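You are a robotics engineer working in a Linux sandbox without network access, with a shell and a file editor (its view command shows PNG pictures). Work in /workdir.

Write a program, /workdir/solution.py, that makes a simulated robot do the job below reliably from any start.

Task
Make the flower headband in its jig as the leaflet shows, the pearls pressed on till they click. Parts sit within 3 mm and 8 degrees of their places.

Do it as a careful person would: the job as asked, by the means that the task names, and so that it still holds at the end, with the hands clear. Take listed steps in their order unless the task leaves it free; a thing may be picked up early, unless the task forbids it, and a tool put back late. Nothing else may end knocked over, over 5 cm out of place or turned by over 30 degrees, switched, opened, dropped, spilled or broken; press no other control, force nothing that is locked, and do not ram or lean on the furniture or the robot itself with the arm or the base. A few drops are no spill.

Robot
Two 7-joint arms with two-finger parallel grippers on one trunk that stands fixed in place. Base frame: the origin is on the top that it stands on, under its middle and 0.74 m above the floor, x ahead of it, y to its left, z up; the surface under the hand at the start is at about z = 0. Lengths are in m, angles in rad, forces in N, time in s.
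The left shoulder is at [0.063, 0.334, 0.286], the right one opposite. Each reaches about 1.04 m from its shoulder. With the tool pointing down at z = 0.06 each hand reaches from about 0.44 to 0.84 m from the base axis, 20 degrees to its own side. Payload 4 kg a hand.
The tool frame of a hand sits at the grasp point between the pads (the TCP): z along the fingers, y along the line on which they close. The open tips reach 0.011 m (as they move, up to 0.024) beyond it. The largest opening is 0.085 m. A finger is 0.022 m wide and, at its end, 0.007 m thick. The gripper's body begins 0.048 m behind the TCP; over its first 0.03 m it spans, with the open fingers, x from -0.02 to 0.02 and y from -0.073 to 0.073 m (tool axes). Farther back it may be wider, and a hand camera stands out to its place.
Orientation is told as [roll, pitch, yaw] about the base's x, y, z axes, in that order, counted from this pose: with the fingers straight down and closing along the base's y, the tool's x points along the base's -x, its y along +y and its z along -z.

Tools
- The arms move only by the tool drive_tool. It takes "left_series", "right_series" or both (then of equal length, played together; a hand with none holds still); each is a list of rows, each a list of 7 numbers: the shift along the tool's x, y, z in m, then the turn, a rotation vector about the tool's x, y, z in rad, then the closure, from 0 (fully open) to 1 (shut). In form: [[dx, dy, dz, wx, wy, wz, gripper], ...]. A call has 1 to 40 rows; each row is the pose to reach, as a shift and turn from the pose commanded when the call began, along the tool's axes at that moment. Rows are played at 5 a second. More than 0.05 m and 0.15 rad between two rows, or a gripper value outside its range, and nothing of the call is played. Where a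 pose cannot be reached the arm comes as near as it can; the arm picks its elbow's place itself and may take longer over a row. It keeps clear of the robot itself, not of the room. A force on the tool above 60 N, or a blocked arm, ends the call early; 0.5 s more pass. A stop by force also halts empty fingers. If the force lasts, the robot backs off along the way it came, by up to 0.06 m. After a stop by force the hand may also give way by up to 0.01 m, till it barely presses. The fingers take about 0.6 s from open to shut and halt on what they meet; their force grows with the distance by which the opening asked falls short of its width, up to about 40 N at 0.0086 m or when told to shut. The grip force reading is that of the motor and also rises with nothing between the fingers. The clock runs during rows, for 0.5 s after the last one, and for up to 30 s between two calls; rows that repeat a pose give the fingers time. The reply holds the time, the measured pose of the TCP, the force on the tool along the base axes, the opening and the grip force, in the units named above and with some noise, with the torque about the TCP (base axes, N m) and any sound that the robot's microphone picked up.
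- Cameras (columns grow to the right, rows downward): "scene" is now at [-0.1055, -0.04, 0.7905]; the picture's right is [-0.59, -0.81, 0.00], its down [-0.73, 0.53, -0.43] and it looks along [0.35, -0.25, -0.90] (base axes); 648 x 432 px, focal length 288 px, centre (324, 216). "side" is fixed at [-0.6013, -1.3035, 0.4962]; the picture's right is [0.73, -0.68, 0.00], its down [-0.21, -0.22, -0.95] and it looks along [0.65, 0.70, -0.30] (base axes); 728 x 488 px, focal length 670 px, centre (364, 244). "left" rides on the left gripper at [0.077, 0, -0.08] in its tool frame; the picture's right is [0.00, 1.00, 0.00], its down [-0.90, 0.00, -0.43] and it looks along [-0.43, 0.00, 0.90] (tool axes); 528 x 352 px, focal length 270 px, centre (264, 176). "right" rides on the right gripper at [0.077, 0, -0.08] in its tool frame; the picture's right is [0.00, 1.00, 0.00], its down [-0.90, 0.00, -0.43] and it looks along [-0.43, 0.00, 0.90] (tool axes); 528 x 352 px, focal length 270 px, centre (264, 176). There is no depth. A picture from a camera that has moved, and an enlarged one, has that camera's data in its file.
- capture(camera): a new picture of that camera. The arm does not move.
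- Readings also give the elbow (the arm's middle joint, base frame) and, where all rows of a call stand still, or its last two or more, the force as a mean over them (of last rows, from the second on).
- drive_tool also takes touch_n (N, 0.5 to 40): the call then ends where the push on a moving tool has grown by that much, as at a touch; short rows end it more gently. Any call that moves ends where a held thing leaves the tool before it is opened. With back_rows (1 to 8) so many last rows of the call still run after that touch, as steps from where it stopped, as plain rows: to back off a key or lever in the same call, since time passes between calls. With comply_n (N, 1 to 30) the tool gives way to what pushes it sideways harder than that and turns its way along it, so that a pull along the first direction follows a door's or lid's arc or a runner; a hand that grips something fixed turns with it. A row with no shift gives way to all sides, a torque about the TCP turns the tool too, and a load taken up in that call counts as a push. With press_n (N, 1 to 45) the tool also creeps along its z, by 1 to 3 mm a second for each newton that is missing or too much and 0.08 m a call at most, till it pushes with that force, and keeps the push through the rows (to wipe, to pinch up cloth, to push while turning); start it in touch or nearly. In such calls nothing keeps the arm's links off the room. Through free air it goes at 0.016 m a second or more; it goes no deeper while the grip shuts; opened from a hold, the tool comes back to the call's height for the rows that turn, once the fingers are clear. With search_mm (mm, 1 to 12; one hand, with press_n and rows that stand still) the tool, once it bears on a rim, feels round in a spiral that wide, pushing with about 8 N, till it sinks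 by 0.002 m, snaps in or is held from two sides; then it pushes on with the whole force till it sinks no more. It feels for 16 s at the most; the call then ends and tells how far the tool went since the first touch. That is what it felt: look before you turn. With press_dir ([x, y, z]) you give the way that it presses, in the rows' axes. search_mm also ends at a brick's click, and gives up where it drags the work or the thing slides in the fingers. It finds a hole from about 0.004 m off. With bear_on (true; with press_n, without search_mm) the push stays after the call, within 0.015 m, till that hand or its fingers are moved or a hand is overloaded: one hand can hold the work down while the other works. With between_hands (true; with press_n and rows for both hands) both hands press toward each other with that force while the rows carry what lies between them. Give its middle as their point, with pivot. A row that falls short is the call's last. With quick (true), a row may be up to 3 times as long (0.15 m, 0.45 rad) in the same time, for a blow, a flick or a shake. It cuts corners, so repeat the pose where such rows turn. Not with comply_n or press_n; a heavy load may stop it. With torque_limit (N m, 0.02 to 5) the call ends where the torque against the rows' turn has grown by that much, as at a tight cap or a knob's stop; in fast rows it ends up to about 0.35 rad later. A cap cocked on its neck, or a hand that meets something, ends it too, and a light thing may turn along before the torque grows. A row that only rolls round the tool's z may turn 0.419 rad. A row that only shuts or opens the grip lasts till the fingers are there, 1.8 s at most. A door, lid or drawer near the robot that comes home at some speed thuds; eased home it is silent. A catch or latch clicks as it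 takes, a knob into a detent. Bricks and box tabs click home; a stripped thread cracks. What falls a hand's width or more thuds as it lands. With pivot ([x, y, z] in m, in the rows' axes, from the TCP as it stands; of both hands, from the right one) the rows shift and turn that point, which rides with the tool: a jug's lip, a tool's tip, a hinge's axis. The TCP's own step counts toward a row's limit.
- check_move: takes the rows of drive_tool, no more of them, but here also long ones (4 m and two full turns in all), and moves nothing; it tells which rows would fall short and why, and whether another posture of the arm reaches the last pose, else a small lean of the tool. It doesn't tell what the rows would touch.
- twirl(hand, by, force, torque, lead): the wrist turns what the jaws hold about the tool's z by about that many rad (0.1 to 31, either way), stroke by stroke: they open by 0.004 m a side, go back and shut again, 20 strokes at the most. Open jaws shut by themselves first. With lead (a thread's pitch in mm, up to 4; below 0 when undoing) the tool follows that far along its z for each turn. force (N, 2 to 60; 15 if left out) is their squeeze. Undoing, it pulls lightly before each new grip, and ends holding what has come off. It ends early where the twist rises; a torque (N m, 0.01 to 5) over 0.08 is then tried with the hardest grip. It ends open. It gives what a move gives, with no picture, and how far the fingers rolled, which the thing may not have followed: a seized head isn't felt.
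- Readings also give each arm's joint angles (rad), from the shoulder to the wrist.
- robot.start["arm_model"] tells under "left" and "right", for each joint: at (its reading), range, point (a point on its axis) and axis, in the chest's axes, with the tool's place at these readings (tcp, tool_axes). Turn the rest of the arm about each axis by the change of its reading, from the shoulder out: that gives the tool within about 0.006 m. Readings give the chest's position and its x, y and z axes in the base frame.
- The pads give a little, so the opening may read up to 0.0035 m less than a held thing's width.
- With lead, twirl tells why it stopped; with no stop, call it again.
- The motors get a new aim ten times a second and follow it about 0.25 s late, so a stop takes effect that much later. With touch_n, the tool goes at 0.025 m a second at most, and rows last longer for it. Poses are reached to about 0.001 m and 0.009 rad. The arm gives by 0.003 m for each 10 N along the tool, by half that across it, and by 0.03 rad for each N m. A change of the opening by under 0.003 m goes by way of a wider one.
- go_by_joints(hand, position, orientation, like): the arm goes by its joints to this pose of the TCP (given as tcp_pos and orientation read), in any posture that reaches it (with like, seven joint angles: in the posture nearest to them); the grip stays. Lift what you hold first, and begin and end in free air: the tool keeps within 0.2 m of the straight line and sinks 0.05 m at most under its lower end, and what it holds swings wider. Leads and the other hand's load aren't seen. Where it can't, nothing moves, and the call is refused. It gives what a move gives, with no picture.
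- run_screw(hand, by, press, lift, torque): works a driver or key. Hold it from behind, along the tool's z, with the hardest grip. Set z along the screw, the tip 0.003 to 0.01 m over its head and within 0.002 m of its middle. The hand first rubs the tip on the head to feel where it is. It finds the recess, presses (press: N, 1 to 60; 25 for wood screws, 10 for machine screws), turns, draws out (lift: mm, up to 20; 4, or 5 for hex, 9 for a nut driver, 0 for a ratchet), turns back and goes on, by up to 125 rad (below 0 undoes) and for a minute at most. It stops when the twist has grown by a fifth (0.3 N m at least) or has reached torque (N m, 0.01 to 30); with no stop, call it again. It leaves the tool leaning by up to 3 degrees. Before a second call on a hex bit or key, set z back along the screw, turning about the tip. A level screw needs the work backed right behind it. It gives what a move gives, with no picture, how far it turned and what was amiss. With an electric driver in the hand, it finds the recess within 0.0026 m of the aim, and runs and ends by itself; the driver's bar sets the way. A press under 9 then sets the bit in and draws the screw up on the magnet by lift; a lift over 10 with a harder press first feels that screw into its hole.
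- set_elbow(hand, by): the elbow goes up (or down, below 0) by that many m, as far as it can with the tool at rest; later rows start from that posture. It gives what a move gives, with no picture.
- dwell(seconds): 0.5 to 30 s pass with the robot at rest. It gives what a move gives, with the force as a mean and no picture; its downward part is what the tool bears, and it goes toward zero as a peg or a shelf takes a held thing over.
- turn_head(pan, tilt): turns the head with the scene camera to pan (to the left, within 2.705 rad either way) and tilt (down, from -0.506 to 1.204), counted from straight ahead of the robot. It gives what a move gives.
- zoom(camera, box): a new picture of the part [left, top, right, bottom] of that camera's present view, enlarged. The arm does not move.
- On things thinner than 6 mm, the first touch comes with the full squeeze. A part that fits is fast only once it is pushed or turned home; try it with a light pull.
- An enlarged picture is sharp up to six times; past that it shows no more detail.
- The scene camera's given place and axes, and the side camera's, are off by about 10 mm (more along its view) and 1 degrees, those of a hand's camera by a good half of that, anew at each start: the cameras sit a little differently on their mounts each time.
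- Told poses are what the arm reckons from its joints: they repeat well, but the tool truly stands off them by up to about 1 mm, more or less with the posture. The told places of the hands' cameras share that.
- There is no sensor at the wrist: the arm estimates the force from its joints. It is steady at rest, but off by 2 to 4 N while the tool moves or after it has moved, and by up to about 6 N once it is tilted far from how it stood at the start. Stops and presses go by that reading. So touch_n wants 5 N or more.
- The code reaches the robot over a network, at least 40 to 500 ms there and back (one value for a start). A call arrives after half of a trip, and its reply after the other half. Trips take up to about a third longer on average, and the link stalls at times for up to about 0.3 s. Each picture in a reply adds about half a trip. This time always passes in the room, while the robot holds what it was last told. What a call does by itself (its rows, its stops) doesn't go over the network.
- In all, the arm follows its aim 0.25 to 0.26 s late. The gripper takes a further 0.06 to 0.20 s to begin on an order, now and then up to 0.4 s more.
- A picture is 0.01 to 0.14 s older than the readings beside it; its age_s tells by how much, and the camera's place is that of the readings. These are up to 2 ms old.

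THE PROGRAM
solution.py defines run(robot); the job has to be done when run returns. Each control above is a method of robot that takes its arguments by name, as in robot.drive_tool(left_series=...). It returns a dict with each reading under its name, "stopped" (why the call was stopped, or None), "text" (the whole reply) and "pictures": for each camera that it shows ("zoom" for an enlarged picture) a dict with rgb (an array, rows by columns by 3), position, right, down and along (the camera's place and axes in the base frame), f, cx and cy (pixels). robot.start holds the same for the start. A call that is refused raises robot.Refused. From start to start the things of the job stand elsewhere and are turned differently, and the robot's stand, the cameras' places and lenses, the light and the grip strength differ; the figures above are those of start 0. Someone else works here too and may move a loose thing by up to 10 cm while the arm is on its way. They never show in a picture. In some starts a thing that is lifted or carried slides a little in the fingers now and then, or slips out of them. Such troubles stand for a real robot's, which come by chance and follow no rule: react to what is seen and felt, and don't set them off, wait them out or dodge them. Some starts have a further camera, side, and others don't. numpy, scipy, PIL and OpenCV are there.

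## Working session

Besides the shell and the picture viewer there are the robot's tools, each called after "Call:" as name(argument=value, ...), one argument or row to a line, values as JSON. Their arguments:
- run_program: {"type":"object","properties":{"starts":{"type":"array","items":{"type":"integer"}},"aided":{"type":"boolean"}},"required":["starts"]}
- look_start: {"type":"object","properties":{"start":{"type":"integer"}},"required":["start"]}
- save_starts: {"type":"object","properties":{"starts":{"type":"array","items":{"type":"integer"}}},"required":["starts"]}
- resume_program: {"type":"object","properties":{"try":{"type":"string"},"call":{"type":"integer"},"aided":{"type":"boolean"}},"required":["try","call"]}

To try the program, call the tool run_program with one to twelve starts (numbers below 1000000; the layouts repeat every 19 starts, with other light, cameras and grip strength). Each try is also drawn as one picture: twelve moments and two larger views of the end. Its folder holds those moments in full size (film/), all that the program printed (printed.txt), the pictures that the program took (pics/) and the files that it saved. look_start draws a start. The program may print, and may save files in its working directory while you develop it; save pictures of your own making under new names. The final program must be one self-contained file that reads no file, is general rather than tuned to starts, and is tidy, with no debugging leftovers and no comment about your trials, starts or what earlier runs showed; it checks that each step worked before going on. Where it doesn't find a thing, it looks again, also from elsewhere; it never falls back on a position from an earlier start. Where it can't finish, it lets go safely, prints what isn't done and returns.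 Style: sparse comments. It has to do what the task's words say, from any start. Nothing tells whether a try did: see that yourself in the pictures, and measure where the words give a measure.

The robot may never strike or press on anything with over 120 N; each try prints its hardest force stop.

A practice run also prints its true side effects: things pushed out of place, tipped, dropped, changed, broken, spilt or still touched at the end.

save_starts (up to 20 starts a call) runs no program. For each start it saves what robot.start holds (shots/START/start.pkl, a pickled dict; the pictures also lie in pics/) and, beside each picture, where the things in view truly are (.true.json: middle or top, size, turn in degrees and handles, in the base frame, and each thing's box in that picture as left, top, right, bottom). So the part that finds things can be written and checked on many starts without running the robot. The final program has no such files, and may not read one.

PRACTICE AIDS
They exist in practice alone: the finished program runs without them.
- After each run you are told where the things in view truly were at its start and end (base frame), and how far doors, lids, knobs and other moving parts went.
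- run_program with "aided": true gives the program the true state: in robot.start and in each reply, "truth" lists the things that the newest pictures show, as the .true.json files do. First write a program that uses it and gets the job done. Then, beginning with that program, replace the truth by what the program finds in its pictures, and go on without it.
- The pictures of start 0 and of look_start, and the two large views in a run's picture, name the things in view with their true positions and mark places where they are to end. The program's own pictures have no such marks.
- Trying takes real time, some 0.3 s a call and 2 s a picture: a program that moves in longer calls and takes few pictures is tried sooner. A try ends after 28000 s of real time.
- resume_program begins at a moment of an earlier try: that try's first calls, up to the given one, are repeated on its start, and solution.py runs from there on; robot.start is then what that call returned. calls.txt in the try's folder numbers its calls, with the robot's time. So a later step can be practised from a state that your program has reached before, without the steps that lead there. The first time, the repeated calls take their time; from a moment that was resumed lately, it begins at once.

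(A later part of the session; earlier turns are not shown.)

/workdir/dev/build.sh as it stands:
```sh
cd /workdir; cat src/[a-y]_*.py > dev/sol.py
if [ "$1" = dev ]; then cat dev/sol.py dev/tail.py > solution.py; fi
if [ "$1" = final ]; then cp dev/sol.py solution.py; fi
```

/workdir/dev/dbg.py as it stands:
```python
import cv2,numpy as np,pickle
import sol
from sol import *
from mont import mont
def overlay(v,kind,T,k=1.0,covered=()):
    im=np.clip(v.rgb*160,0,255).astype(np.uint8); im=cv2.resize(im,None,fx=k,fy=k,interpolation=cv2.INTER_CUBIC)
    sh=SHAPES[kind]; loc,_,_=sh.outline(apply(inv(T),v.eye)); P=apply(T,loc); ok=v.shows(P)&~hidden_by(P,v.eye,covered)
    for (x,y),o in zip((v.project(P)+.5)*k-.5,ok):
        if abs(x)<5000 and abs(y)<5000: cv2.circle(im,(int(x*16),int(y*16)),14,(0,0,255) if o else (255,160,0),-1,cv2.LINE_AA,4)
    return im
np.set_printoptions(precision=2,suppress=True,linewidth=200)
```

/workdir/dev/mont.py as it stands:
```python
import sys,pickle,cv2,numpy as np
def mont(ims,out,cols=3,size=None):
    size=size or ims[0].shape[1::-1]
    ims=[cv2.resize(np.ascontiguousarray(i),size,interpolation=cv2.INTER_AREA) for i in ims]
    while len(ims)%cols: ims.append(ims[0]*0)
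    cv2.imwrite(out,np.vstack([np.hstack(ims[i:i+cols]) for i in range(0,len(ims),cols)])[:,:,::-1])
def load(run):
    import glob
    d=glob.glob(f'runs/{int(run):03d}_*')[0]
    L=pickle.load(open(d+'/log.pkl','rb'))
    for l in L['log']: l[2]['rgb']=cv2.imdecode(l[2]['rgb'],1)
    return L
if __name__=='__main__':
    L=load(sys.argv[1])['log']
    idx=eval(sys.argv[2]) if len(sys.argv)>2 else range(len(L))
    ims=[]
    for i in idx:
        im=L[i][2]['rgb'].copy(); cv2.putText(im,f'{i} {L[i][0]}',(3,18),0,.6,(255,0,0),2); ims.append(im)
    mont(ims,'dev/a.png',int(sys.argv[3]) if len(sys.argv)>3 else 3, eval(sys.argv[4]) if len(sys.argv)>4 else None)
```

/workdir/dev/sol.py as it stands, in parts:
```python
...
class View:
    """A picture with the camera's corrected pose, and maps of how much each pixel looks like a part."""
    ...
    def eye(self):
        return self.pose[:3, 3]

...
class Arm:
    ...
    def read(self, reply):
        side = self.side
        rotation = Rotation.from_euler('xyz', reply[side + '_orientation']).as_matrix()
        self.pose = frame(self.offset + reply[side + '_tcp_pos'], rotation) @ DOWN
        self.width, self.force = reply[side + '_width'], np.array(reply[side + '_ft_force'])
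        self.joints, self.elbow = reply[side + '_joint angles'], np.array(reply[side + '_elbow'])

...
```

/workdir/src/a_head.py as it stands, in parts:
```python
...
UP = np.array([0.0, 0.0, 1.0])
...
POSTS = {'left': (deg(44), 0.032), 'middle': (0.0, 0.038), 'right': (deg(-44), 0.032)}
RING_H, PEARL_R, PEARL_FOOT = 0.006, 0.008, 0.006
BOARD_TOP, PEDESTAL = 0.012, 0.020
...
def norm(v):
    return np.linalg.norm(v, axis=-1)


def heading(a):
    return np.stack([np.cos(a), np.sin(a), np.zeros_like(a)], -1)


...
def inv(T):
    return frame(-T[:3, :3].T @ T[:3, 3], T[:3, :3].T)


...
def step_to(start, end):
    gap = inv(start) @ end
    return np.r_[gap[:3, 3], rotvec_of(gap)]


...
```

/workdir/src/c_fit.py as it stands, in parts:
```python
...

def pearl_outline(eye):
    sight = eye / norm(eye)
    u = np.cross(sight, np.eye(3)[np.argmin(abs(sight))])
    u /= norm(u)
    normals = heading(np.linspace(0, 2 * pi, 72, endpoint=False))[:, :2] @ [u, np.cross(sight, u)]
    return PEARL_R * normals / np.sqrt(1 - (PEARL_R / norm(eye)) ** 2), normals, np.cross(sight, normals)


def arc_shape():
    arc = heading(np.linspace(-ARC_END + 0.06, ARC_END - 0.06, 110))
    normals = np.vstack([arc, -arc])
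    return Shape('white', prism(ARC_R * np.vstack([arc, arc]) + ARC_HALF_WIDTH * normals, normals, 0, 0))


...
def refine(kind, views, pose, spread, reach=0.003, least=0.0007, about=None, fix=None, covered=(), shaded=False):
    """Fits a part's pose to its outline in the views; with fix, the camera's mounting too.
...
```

View /workdir/dev/a.png

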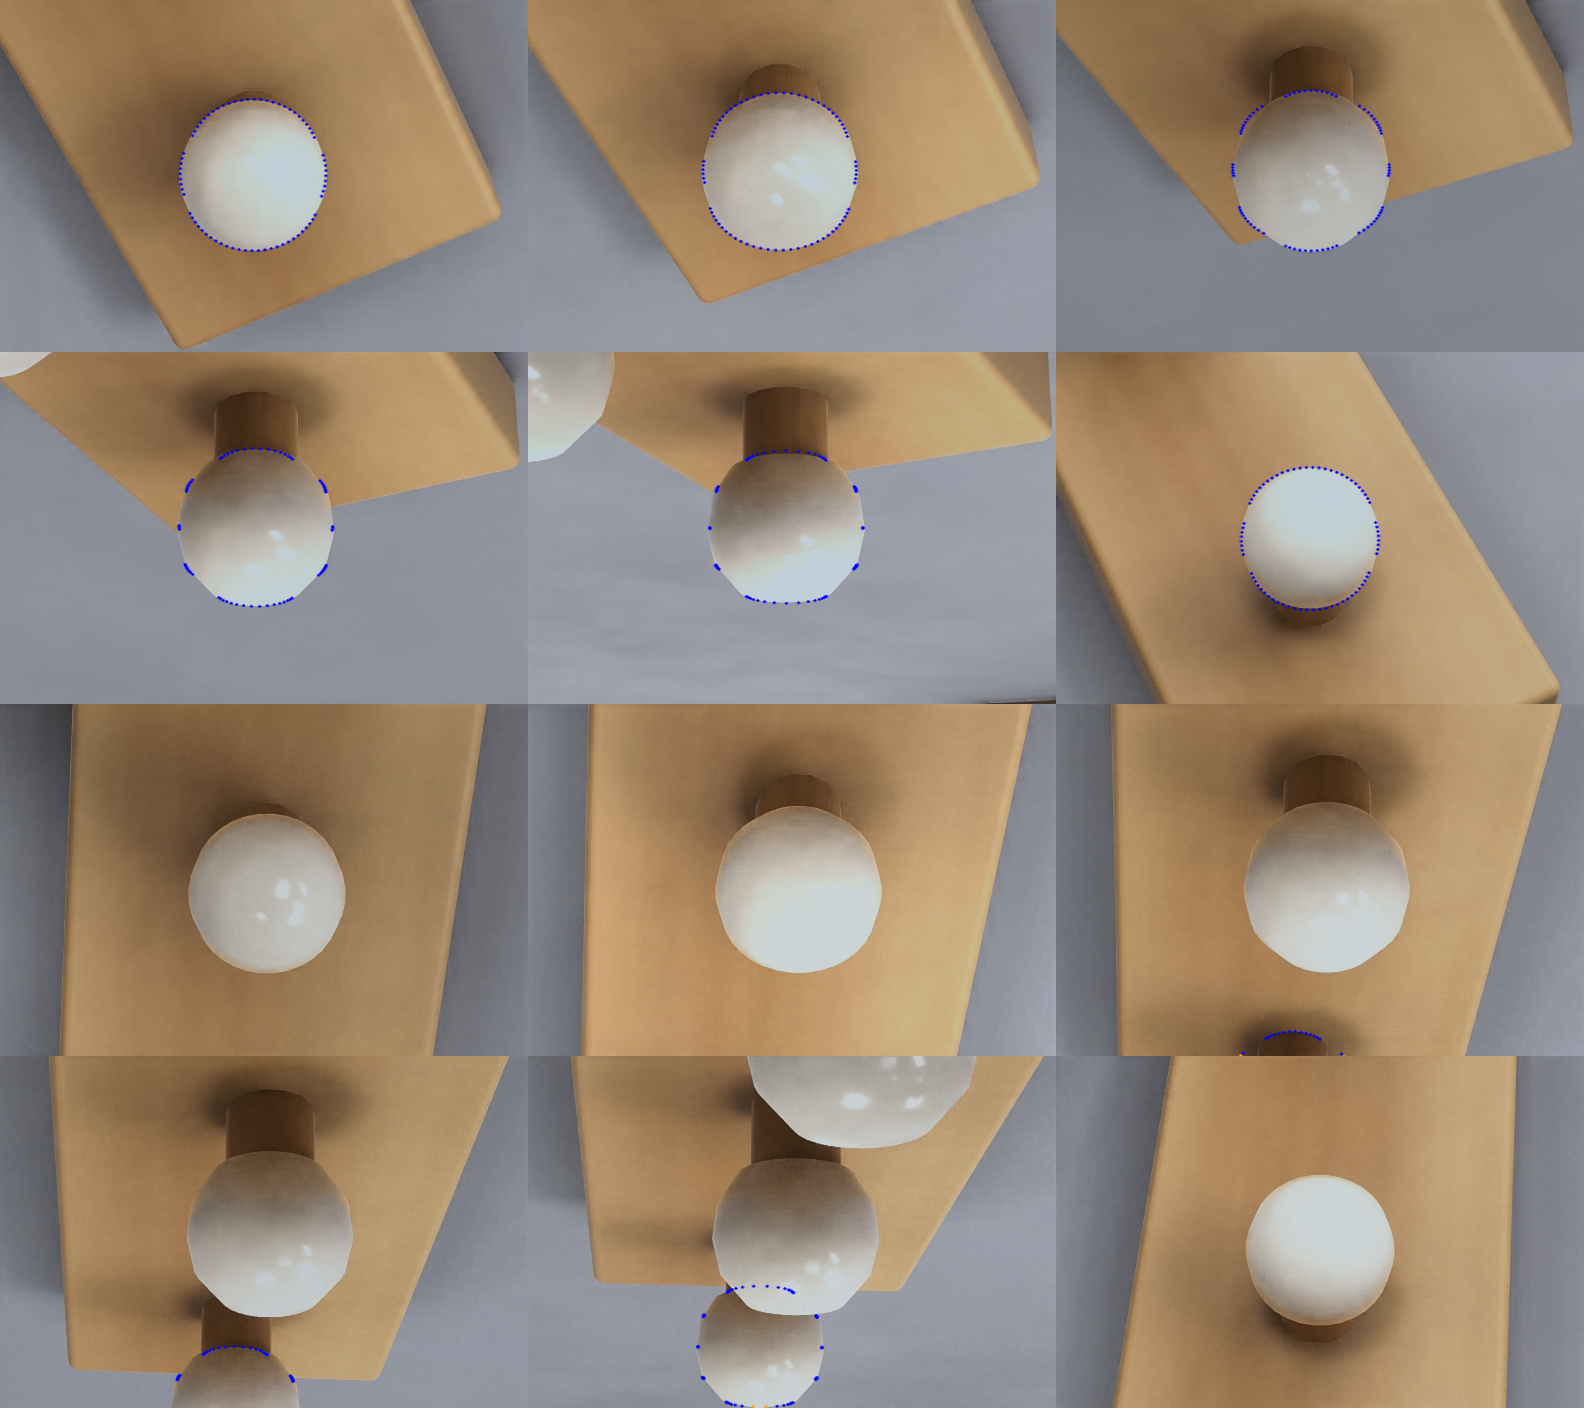

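```bash
cd /workdir; sed -n 1,62p runs/011_start1/printed.txt | cut -c1-330; grep -c check: runs/011_start1/printed.txt
```

```text
  #1 check: left hand would fall short: row 30, 31, 32, 33, 34, 35, 36 (row 30: joint 6, 7 at its end (1 is at the shoulder); short by 0.009 m and 3.211 rad; another posture of the arm reaches the last pose)
  #2 check: left hand would fall short: row 32, 33, 34, 35, 36, 37, 38, 39 (row 32: joint 6, 7 at its end (1 is at the shoulder); short by 0.009 m and 3.211 rad; another posture of the arm reaches the last pose)
  #3 check: left hand would fall short: row 29 (row 29: joint 6, 7 at its end (1 is at the shoulder); short by 0.012 m and 3.334 rad; another posture of the arm reaches the last pose)
  #4 check: left hand would fall short: row 30 (row 30: joint 6, 7 at its end (1 is at the shoulder); short by 0.009 m and 3.526 rad; another posture of the arm reaches the last pose)
  #5 check: left hand would fall short: row 32 (row 32: joint 6, 7 at its end (1 is at the shoulder); short by 0.01 m and 3.526 rad; another posture of the arm reaches the last pose)
  #6 check: left hand would fall short: row 30, 31 (row 30: joint 6, 7 at its end (1 is at the shoulder); short by 0.019 m and 3.142 rad; another posture of the arm reaches the last pose)
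  #7 check: left hand would fall short: row 29, 30 (row 29: joint 6, 7 at its end (1 is at the shoulder); short by 0.012 m and 3.211 rad; another posture of the arm reaches the last pose)
  #8 check: left hand would fall short: row 33, 34, 35 (row 33: joint 6, 7 at its end (1 is at the shoulder); short by 0.015 m and 3.037 rad; another posture of the arm reaches the last pose)
  #9 check: left hand would fall short: row 29, 30 (row 29: joint 6, 7 at its end (1 is at the shoulder); short by 0.012 m and 3.246 rad; another posture of the arm reaches the last pose)
  #10 check: left hand would fall short: row 29 (row 29: joint 6, 7 at its end (1 is at the shoulder); short by 0.013 m and 3.281 rad; another posture of the arm reaches the last pose)
  #12 t=6.5 l n=14 p=[381.7 389.5 399.9] w=85.1 F=[0.9, -0.7, -1.3] q=[-0.13  0.03  0.06  1.54 -0.01  1.58  1.85] el=[0.07 0.34 0.71]   
  #13 t=9.8 l n=13 p=[246.6 552.3 399.7] w=85.1 F=[0.9, -2.8, -2.0] q=[-0.47 -0.07  0.37  1.63  0.03  1.58  1.17] el=[0.03 0.32 0.71]   
  #15 t=14.1 r n=16 p=[ -40.1 -602.   400.1] w=85.1 F=[-1.0, -0.2, -0.3] q=[ 0.03 -0.67  1.    1.64  0.58  1.85 -2.09] el=[-0.2  -0.35  0.62]   
  #16 pic 0 scene make
  #17 pic 1 scene make
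  #18 pic 2 scene make
  #19 pic 3 scene make
  #21 t=19.6 l n=14 p=[335.4 273.1 377.8] w=85.1 F=[1.2, -1.8, -1.6] q=[ 0.07 -0.07 -0.12  1.7  -0.    1.52  1.69] el=[0.03 0.34 0.7 ]   
  #22 t=22.9 l n=13 p=[278.  -70.3 193.8] w=85.1 F=[-0.3, -1.9, -0.8] q=[ 0.71  0.52 -0.53  1.64  0.29  1.06  1.81] el=[0.22 0.2  0.65]   
  #23 pic 4 left calibrate
  #24 pic 5 left calibrate
    fit0 calibrate arc x1 p=[272.07 -75.72  12.  ] yaw=-0.0 d=[-2.43 -0.72 -0.  ] [-0. -0. -0.] share=0.98/215 [ 0.03  1.79 -8.76 10.11 -0.   -0.07] 
  #26 t=27.0 l n=11 p=[359.3 -75.1 125. ] w=85.1 F=[1.4, -0.5, -1.4] q=[ 0.81  0.66 -0.2   1.56  0.15  0.94  1.03] el=[0.24 0.15 0.62]   
  #27 pic 6 left calibrate
    fit1 calibrate arc x2 p=[271.   -76.35  12.  ] yaw=-0.0 d=[-1.07 -0.63 -0.  ] [-0. -0. -0.] share=0.97/426 [-0.66 -0.44 -9.38  5.87  0.25 -0.3 ] 
  #29 t=29.6 l n=7 p=[164.  -70.9 172. ] w=85.1 F=[0.8, -2.0, -1.8] q=[ 1.17  0.41 -0.2   1.82  0.1   0.92  0.43] el=[0.13 0.18 0.67]   
  #30 pic 7 left calibrate
    fit2 calibrate arc x3 p=[270.91 -76.11  12.  ] yaw=0.0 d=[-0.09  0.24 -0.  ] [ 0. -0.  0.] share=0.97/638 [-0.66 -0.8  -9.34  4.89  0.32  3.37] 
  #32 t=33.2 l n=11 p=[246.6 -52.2 116.3] w=85.1 F=[-1.3, -0.8, 0.3] q=[ 1.19  0.51  0.11  1.86 -0.07  0.77 -0.26] el=[0.14 0.14 0.65]   
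  #33 pic 8 left calibrate
    fit3 calibrate arc x4 p=[270.79 -75.97  12.  ] yaw=0.0 d=[-0.12  0.14 -0.  ] [-0. -0.  0.] share=0.96/849 [-0.32 -0.14 -9.33  7.36 -0.08  2.15] 
  #35 t=36.8 l n=11 p=[278.5  18.6 161.3] w=85.1 F=[1.2, -1.8, -0.7] q=[ 1.28  0.36  0.43  1.96 -0.2   0.85 -1.  ] el=[0.11 0.19 0.68]   
  #36 pic 9 left calibrate
    fit4 calibrate arc x5 p=[270.87 -75.92  12.  ] yaw=0.0 d=[ 0.08  0.05 -0.  ] [-0.  0.  0.] share=0.97/1063 [-0.54 -0.37 -9.41  6.04  0.58  3.12] 
  #38 t=39.8 l n=8 p=[ 313.6 -151.8  125. ] w=85.1 F=[-0.6, -0.9, -1.6] q=[ 1.4   0.77  0.56  1.42 -0.43  1.07 -1.8 ] el=[0.12 0.04 0.59]   
  #39 pic 10 left calibrate
    fit5 calibrate arc x6 p=[270.82 -75.79  12.  ] yaw=0.0 d=[-0.05  0.13 -0.  ] [-0.  0.  0.] share=0.92/1212 [-0.43  0.04 -9.19  7.34  0.39  2.33] 
    fit6 calibrate plate x6 p=[270.  -75.7  12. ] yaw=0.0 d=[-0.82  0.09  0.  ] [ 0.   -0.    0.04] share=0.26/108  
    fit7 calibrate arc x6 p=[270.83 -75.83  12.  ] yaw=0.0 d=[ 0.01 -0.04 -0.  ] [-0.  0. -0.] share=0.89/1180 [-0.48 -0.12 -9.26  6.83  0.49  2.64] 
  #41 t=45.1 l n=14 p=[305.3 349.4 337.7] w=85.1 F=[-0.5, -3.1, -1.9] q=[ 1.11 -0.32  0.87  1.92  0.24  1.44 -2.15] el=[0.01 0.45 0.69]   
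  #42 t=49.3 l n=14 p=[-38.6 603.2 400.3] w=85.1 F=[1.3, -1.1, -0.6] q=[ 0.01 -0.65  1.02  1.64  0.56  1.84 -2.06] el=[-0.19  0.34  0.62]   
  #44 t=54.8 r n=22 p=[265.5 -67.1 193. ] w=85.1 F=[-1.0, 1.6, 0.1] q=[ 0.98  0.21  0.1   2.03 -0.03  0.9  -1.92] el=[ 0.11 -0.26  0.7 ]   
  #45 pic 11 right calibrate
  #46 pic 12 right calibrate
    fit8 calibrate arc x1 p=[269.01 -77.71  12.  ] yaw=-2.0 d=[ 2.2  -0.81  0.  ] [0. 0. 0.] share=0.97/214 [ 0.09 -0.93  5.66  7.46 -2.18 -1.07] 
  #48 t=58.1 r n=8 p=[247.4   6.4 124.8] w=85.1 F=[-1.4, 0.4, 0.7] q=[ 0.99  0.43 -0.1   1.98  0.06  0.73 -1.38] el=[ 0.16 -0.19  0.67]   
  #49 pic 13 right calibrate
    fit9 calibrate arc x2 p=[270.12 -76.34  12.  ] yaw=-2.0 d=[1.06 1.41 0.  ] [0. 0. 0.] share=0.96/387 [-1.93  0.8   6.05 11.68 -1.39  1.92] 
  #51 t=60.7 r n=6 p=[ 319.  -170.6  171.5] w=85.1 F=[-1.0, 0.7, -0.8] q=[ 0.29  0.2  -0.3   2.15  0.08  0.81 -0.38] el=[ 0.14 -0.31  0.7 ]   
  #52 pic 14 right calibrate
    fit10 calibrate arc x3 p=[270.33 -74.81  12.  ] yaw=-2.0 d=[0.16 1.54 0.  ] [-0. -0.  0.] share=0.96/598 [ -3.86   2.03   6.72  12.1    5.08 -11.71] 
  #54 t=64.3 r n=11 p=[ 261.1 -108.   116.4] w=85.1 F=[-0.7, 1.0, 0.0] q=[ 0.41  0.36 -0.53  2.23  0.31  0.62  0.15] el=[ 0.2  -0.28  0.68]   
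  #55 pic 15 right calibrate
    fit11 calibrate arc x4 p=[270.41 -74.77  12.  ] yaw=-2.0 d=[0.08 0.04 0.  ] [-0. -0. -0.] share=0.96/799 [ -4.08   1.55   6.59  10.22   5.56 -11.12] 
  #57 t=67.9 r n=11 p=[ 184.6 -114.9  161.4] w=85.1 F=[0.1, 0.1, 0.9] q=[ 0.18  0.19 -0.96  2.29  0.23  0.75  1.06] el=[ 0.13 -0.32  0.7 ]   
  #58 pic 16 right calibrate
    fit12 calibrate arc x5 p=[270.38 -74.74  12.  ] yaw=-2.0 d=[-0.03  0.02  0.  ] [-0. -0.  0.] share=0.96/1013 [ -4.15   1.33   6.55   9.12   5.73 -10.66] 
  #60 t=70.5 r n=6 p=[332.3 -13.7 124.2] w=85.1 F=[0.0, -0.1, 0.0] q=[ 0.29  0.66 -0.85  1.85  0.62  0.92  1.44] el=[ 0.3  -0.26  0.62]   
  #61 pic 17 right calibrate
    fit13 calibrate arc x6 p=[270.35 -74.79  12.  ] yaw=-2.0 d=[-0.03 -0.05  0.  ] [-0. -0. -0.] share=0.95/1208 [ -4.     1.42   6.62   9.44   5.34 -10.54] 
    fit14 calibrate plate x6 p=[269.15 -74.44  12.  ] yaw=0.2 d=[-1.21  0.31  0.  ] [-0.  -0.   2.2] share=0.27/107  
    fit15 calibrate arc x6 p=[270.35 -74.79  12.  ] yaw=0.2 d=[-0.  0.  0.] [-0. -0.  0.] share=0.95/1203 [ -4.02   1.42   6.62   9.49   5.41 -10.51] 
35
```

```bash
cd /workdir; python3 - <<'EOF'
import re
p='src/c_fit.py'; s=open(p).read()
a=s.index('def pearl_outline'); b=s.index('def arc_shape')
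s=s[:a]+'''def pearl_outline(eye):
    sight = eye / norm(eye)
    u = np.cross(sight, np.eye(3)[np.argmin(abs(sight))])
    u /= norm(u)
    circle = heading(np.linspace(0, 2 * pi, 72, endpoint=False))[:, :2] @ [u, np.cross(sight, u)]
    normals = circle + sight * PEARL_R / norm(eye)
    outward = heading(np.arctan2(normals[:, 1], normals[:, 0]))
    rims = outward[:, None] * PEARL_PROFILE[:, :1] + UP * PEARL_PROFILE[:, 1:]
    farthest = np.argmax(np.sum(rims * normals[:, None], -1), 1)
    return rims[np.arange(len(rims)), farthest], circle, np.cross(sight, circle)


'''+s[b:]
open(p,'w').write(s)
p='src/a_head.py'; s=open(p).read()
s=s.replace("RING_H, PEARL_R, PEARL_FOOT = 0.006, 0.008, 0.006","RING_H, PEARL_R, PEARL_FOOT = 0.006, 0.008, 0.007\nPEARL_PROFILE = np.array([(0.0044, -0.007), (0.0073, -0.0036), (0.008, 0), (0.0073, 0.0036), (0.0044, 0.007)])")
open(p,'w').write(s)
EOF
sh dev/build.sh
cat > dev/t13.py <<'EOF'
from dbg import *
from mont import load
L=load(11); ims=[]
for n,F in enumerate(L['fits']):
    if F['who']!='in_hand' or n>112: continue
    i,pose,hand=F['views'][0]; tag,cam,p,x=L['log'][i]
    v=View(p,L['grey'][cam],L['fix'][cam]); v.hand=hand
    kind=F['kind']; T=F['pose'].copy()
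    if kind=='pearl': T[2,3]+=0.001
    about=F['k']['about']; t=0.1*(kind!='pearl')
    f=refine(kind,[v],T,[.003,.003,0,0,0,t],0.004,about=about,shaded=True)
    g=refine(kind,[v],f.pose,[.003,.003,.003,0,0,t],0.001,about=about,shaded=True)
    h=refine(kind,[v],f.pose,[.003,.003,.003,0,t,t],0.001,about=about,shaded=True)
    def d(f): s=step_to(about,f.pose@inv(T)@about); return f"{s[:3]*1000} {np.degrees(s[4:])} {f.share:.2f}/{f.count}"
    print(n,i,cam[0],kind,d(f),'|',d(g),'|',d(h))
    ims.append(overlay(v,kind,f.pose))
mont(ims[:24],'dev/a.png',4,(440,293))
EOF
python3 dev/t13.py
```

```text
20 21 r band [-0.17 -0.15  0.  ] [-0.   -0.87] 0.71/130 | [-0.49 -0.29  0.63] [-0.   -0.57] 0.87/160 | [-0.44 -0.26  0.55] [-0.12 -0.6 ] 0.87/160
21 22 r band [ 0.24  0.48 -0.  ] [ 0.   -0.31] 0.56/105 | [ 0.31  0.55 -0.22] [ 0.   -0.42] 0.61/113 | [ 0.23  0.54 -0.07] [ 0.22 -0.37] 0.65/120
27 27 r blue [-0.02 -0.25  0.  ] [0.   0.17] 0.98/61 | [-0.18 -0.22  0.22] [0.   0.15] 0.98/61 | [-0.43 -0.19  0.55] [-0.38  0.12] 1.00/62
28 28 r blue [ 0.09 -0.19  0.  ] [-0.    0.15] 0.97/60 | [ 0.06 -0.18  0.04] [-0.    0.15] 0.97/60 | [-0.7  -0.13  1.05] [-1.36  0.08] 0.97/62
35 33 l purple [-0.22  0.05 -0.  ] [-0.   -0.19] 0.89/54 | [ 0.36  0.03 -0.73] [-0.   -0.03] 0.93/57 | [-0.15  0.05 -0.04] [-0.81 -0.  ] 0.93/57
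36 34 l purple [-0.04  0.07 -0.  ] [-0.    0.04] 0.77/47 | [ 1.32  0.08 -1.75] [-0.   -0.04] 0.90/55 | [ 0.9   0.11 -1.22] [-0.68  0.02] 0.93/57
43 39 l green [ 0.33  0.15 -0.  ] [-0.    0.06] 0.91/102 | [ 0.34  0.14 -0.  ] [-0.    0.06] 0.91/102 | [0.18 0.16 0.24] [-0.27  0.14] 0.88/99
44 40 l green [ 0.47  0.13 -0.  ] [-0.   0.4] 0.91/89 | [ 0.65  0.13 -0.32] [-0.    0.49] 0.91/89 | [ 0.51  0.13 -0.11] [-0.31  0.43] 0.90/88
51 45 r yellow [ 0.52 -0.13 -0.  ] [-0.   -0.24] 0.87/60 | [ 1.7  -0.36 -1.66] [-0.    0.24] 0.90/60 | [-0.18 -0.21  0.89] [-2.71  0.54] 0.94/65
52 46 r yellow [ 0.07 -0.46 -0.  ] [-0.    2.27] 0.60/41 | [ 2.21 -0.39 -2.5 ] [-0.    2.27] 0.85/56 | [-0.35 -0.16  0.86] [-4.41  0.75] 0.94/63
59 51 l yellow [-0.15  0.1  -0.  ] [-0. -0.] 0.82/46 | [ 0.97  0.11 -1.81] [-0.   -0.09] 0.89/49 | [-0.66  0.1   0.54] [-2.65 -0.12] 0.91/51
60 52 l yellow [-0.37  0.09 -0.  ] [-0.    0.26] 0.84/47 | [ 0.64  0.15 -1.5 ] [-0.    0.19] 0.91/51 | [-0.71  0.14  0.37] [-1.88  0.08] 0.93/52
67 57 l pink [-0.48  0.09 -0.  ] [-0.    0.47] 0.92/66 | [-0.11  0.05 -0.4 ] [-0.    0.46] 0.89/63 | [-1.09  0.13  0.9 ] [-1.33  0.42] 0.92/66
68 58 l pink [-0.48  0.11 -0.  ] [-0.    0.15] 0.72/48 | [ 0.47  0.13 -1.18] [-0.    0.44] 0.77/49 | [-0.65  0.13  0.37] [-1.69  0.35] 0.77/50
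75 63 l white [-0.25  0.12 -0.  ] [-0.   -0.06] 0.91/79 | [ 0.6   0.12 -1.29] [-0.   0.1] 0.93/80 | [ 0.07  0.11 -0.58] [-0.89  0.15] 0.95/82
76 64 l white [-0.05 -0.11 -0.  ] [-0.    0.75] 0.76/66 | [ 1.2   0.07 -1.99] [-0.    0.16] 0.87/75 | [ 0.3   0.05 -0.78] [-1.35  0.24] 0.97/84
83 69 l pearl [ 1.12  0.04 -0.  ] [0. 0.] 0.93/25 | [ 2.66  0.02 -2.39] [0. 0.] 0.93/25 | [ 2.66  0.02 -2.39] [0. 0.] 0.93/25
84 70 l pearl [ 0.46  0.07 -0.  ] [-0. -0.] 0.92/24 | [ 0.62  0.07 -0.25] [-0. -0.] 0.92/24 | [ 0.62  0.07 -0.25] [-0. -0.] 0.92/24
91 75 l pearl [ 1.17  0.03 -0.  ] [ 0. -0.] 1.00/26 | [ 2.81  0.02 -2.52] [ 0. -0.] 1.00/26 | [ 2.81  0.02 -2.52] [ 0. -0.] 1.00/26
92 76 l pearl [ 0.4  -0.02 -0.  ] [ 0. -0.] 0.85/22 | [ 2.16 -0.04 -2.85] [ 0. -0.] 0.85/22 | [ 2.16 -0.04 -2.85] [ 0. -0.] 0.85/22
97 80 l pearl [ 1.36 -0.02  0.  ] [0. 0.] 0.92/34 | [ 0.26 -0.01  1.78] [0. 0.] 0.92/36 | [ 0.26 -0.01  1.78] [0. 0.] 0.92/36
98 81 l pearl [ 1.31 -0.    0.  ] [0. 0.] 0.92/34 | [-0.09 -0.03  2.26] [0. 0.] 0.92/36 | [-0.09 -0.03  2.26] [0. 0.] 0.92/36
103 85 l pearl [ 1.91 -0.01  0.  ] [0. 0.] 0.97/28 | [ 1.74 -0.01  0.26] [0. 0.] 0.97/28 | [ 1.74 -0.01  0.26] [0. 0.] 0.97/28
104 86 l pearl [ 0.4 -0.  -0. ] [0. 0.] 0.74/20 | [-1.38 -0.    2.93] [0. 0.] 0.83/24 | [-1.38 -0.    2.93] [0. 0.] 0.83/24
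110 90 l pearl [ 0.82  0.   -0.  ] [0. 0.] 0.86/25 | [ 1.73 -0.03 -1.38] [0. 0.] 0.86/25 | [ 1.73 -0.03 -1.38] [0. 0.] 0.86/25
111 91 l pearl [ 0.41  0.02 -0.  ] [0. 0.] 0.81/22 | [ 1.86  0.02 -2.31] [0. 0.] 0.85/23 | [ 1.86  0.02 -2.31] [0. 0.] 0.85/23
```

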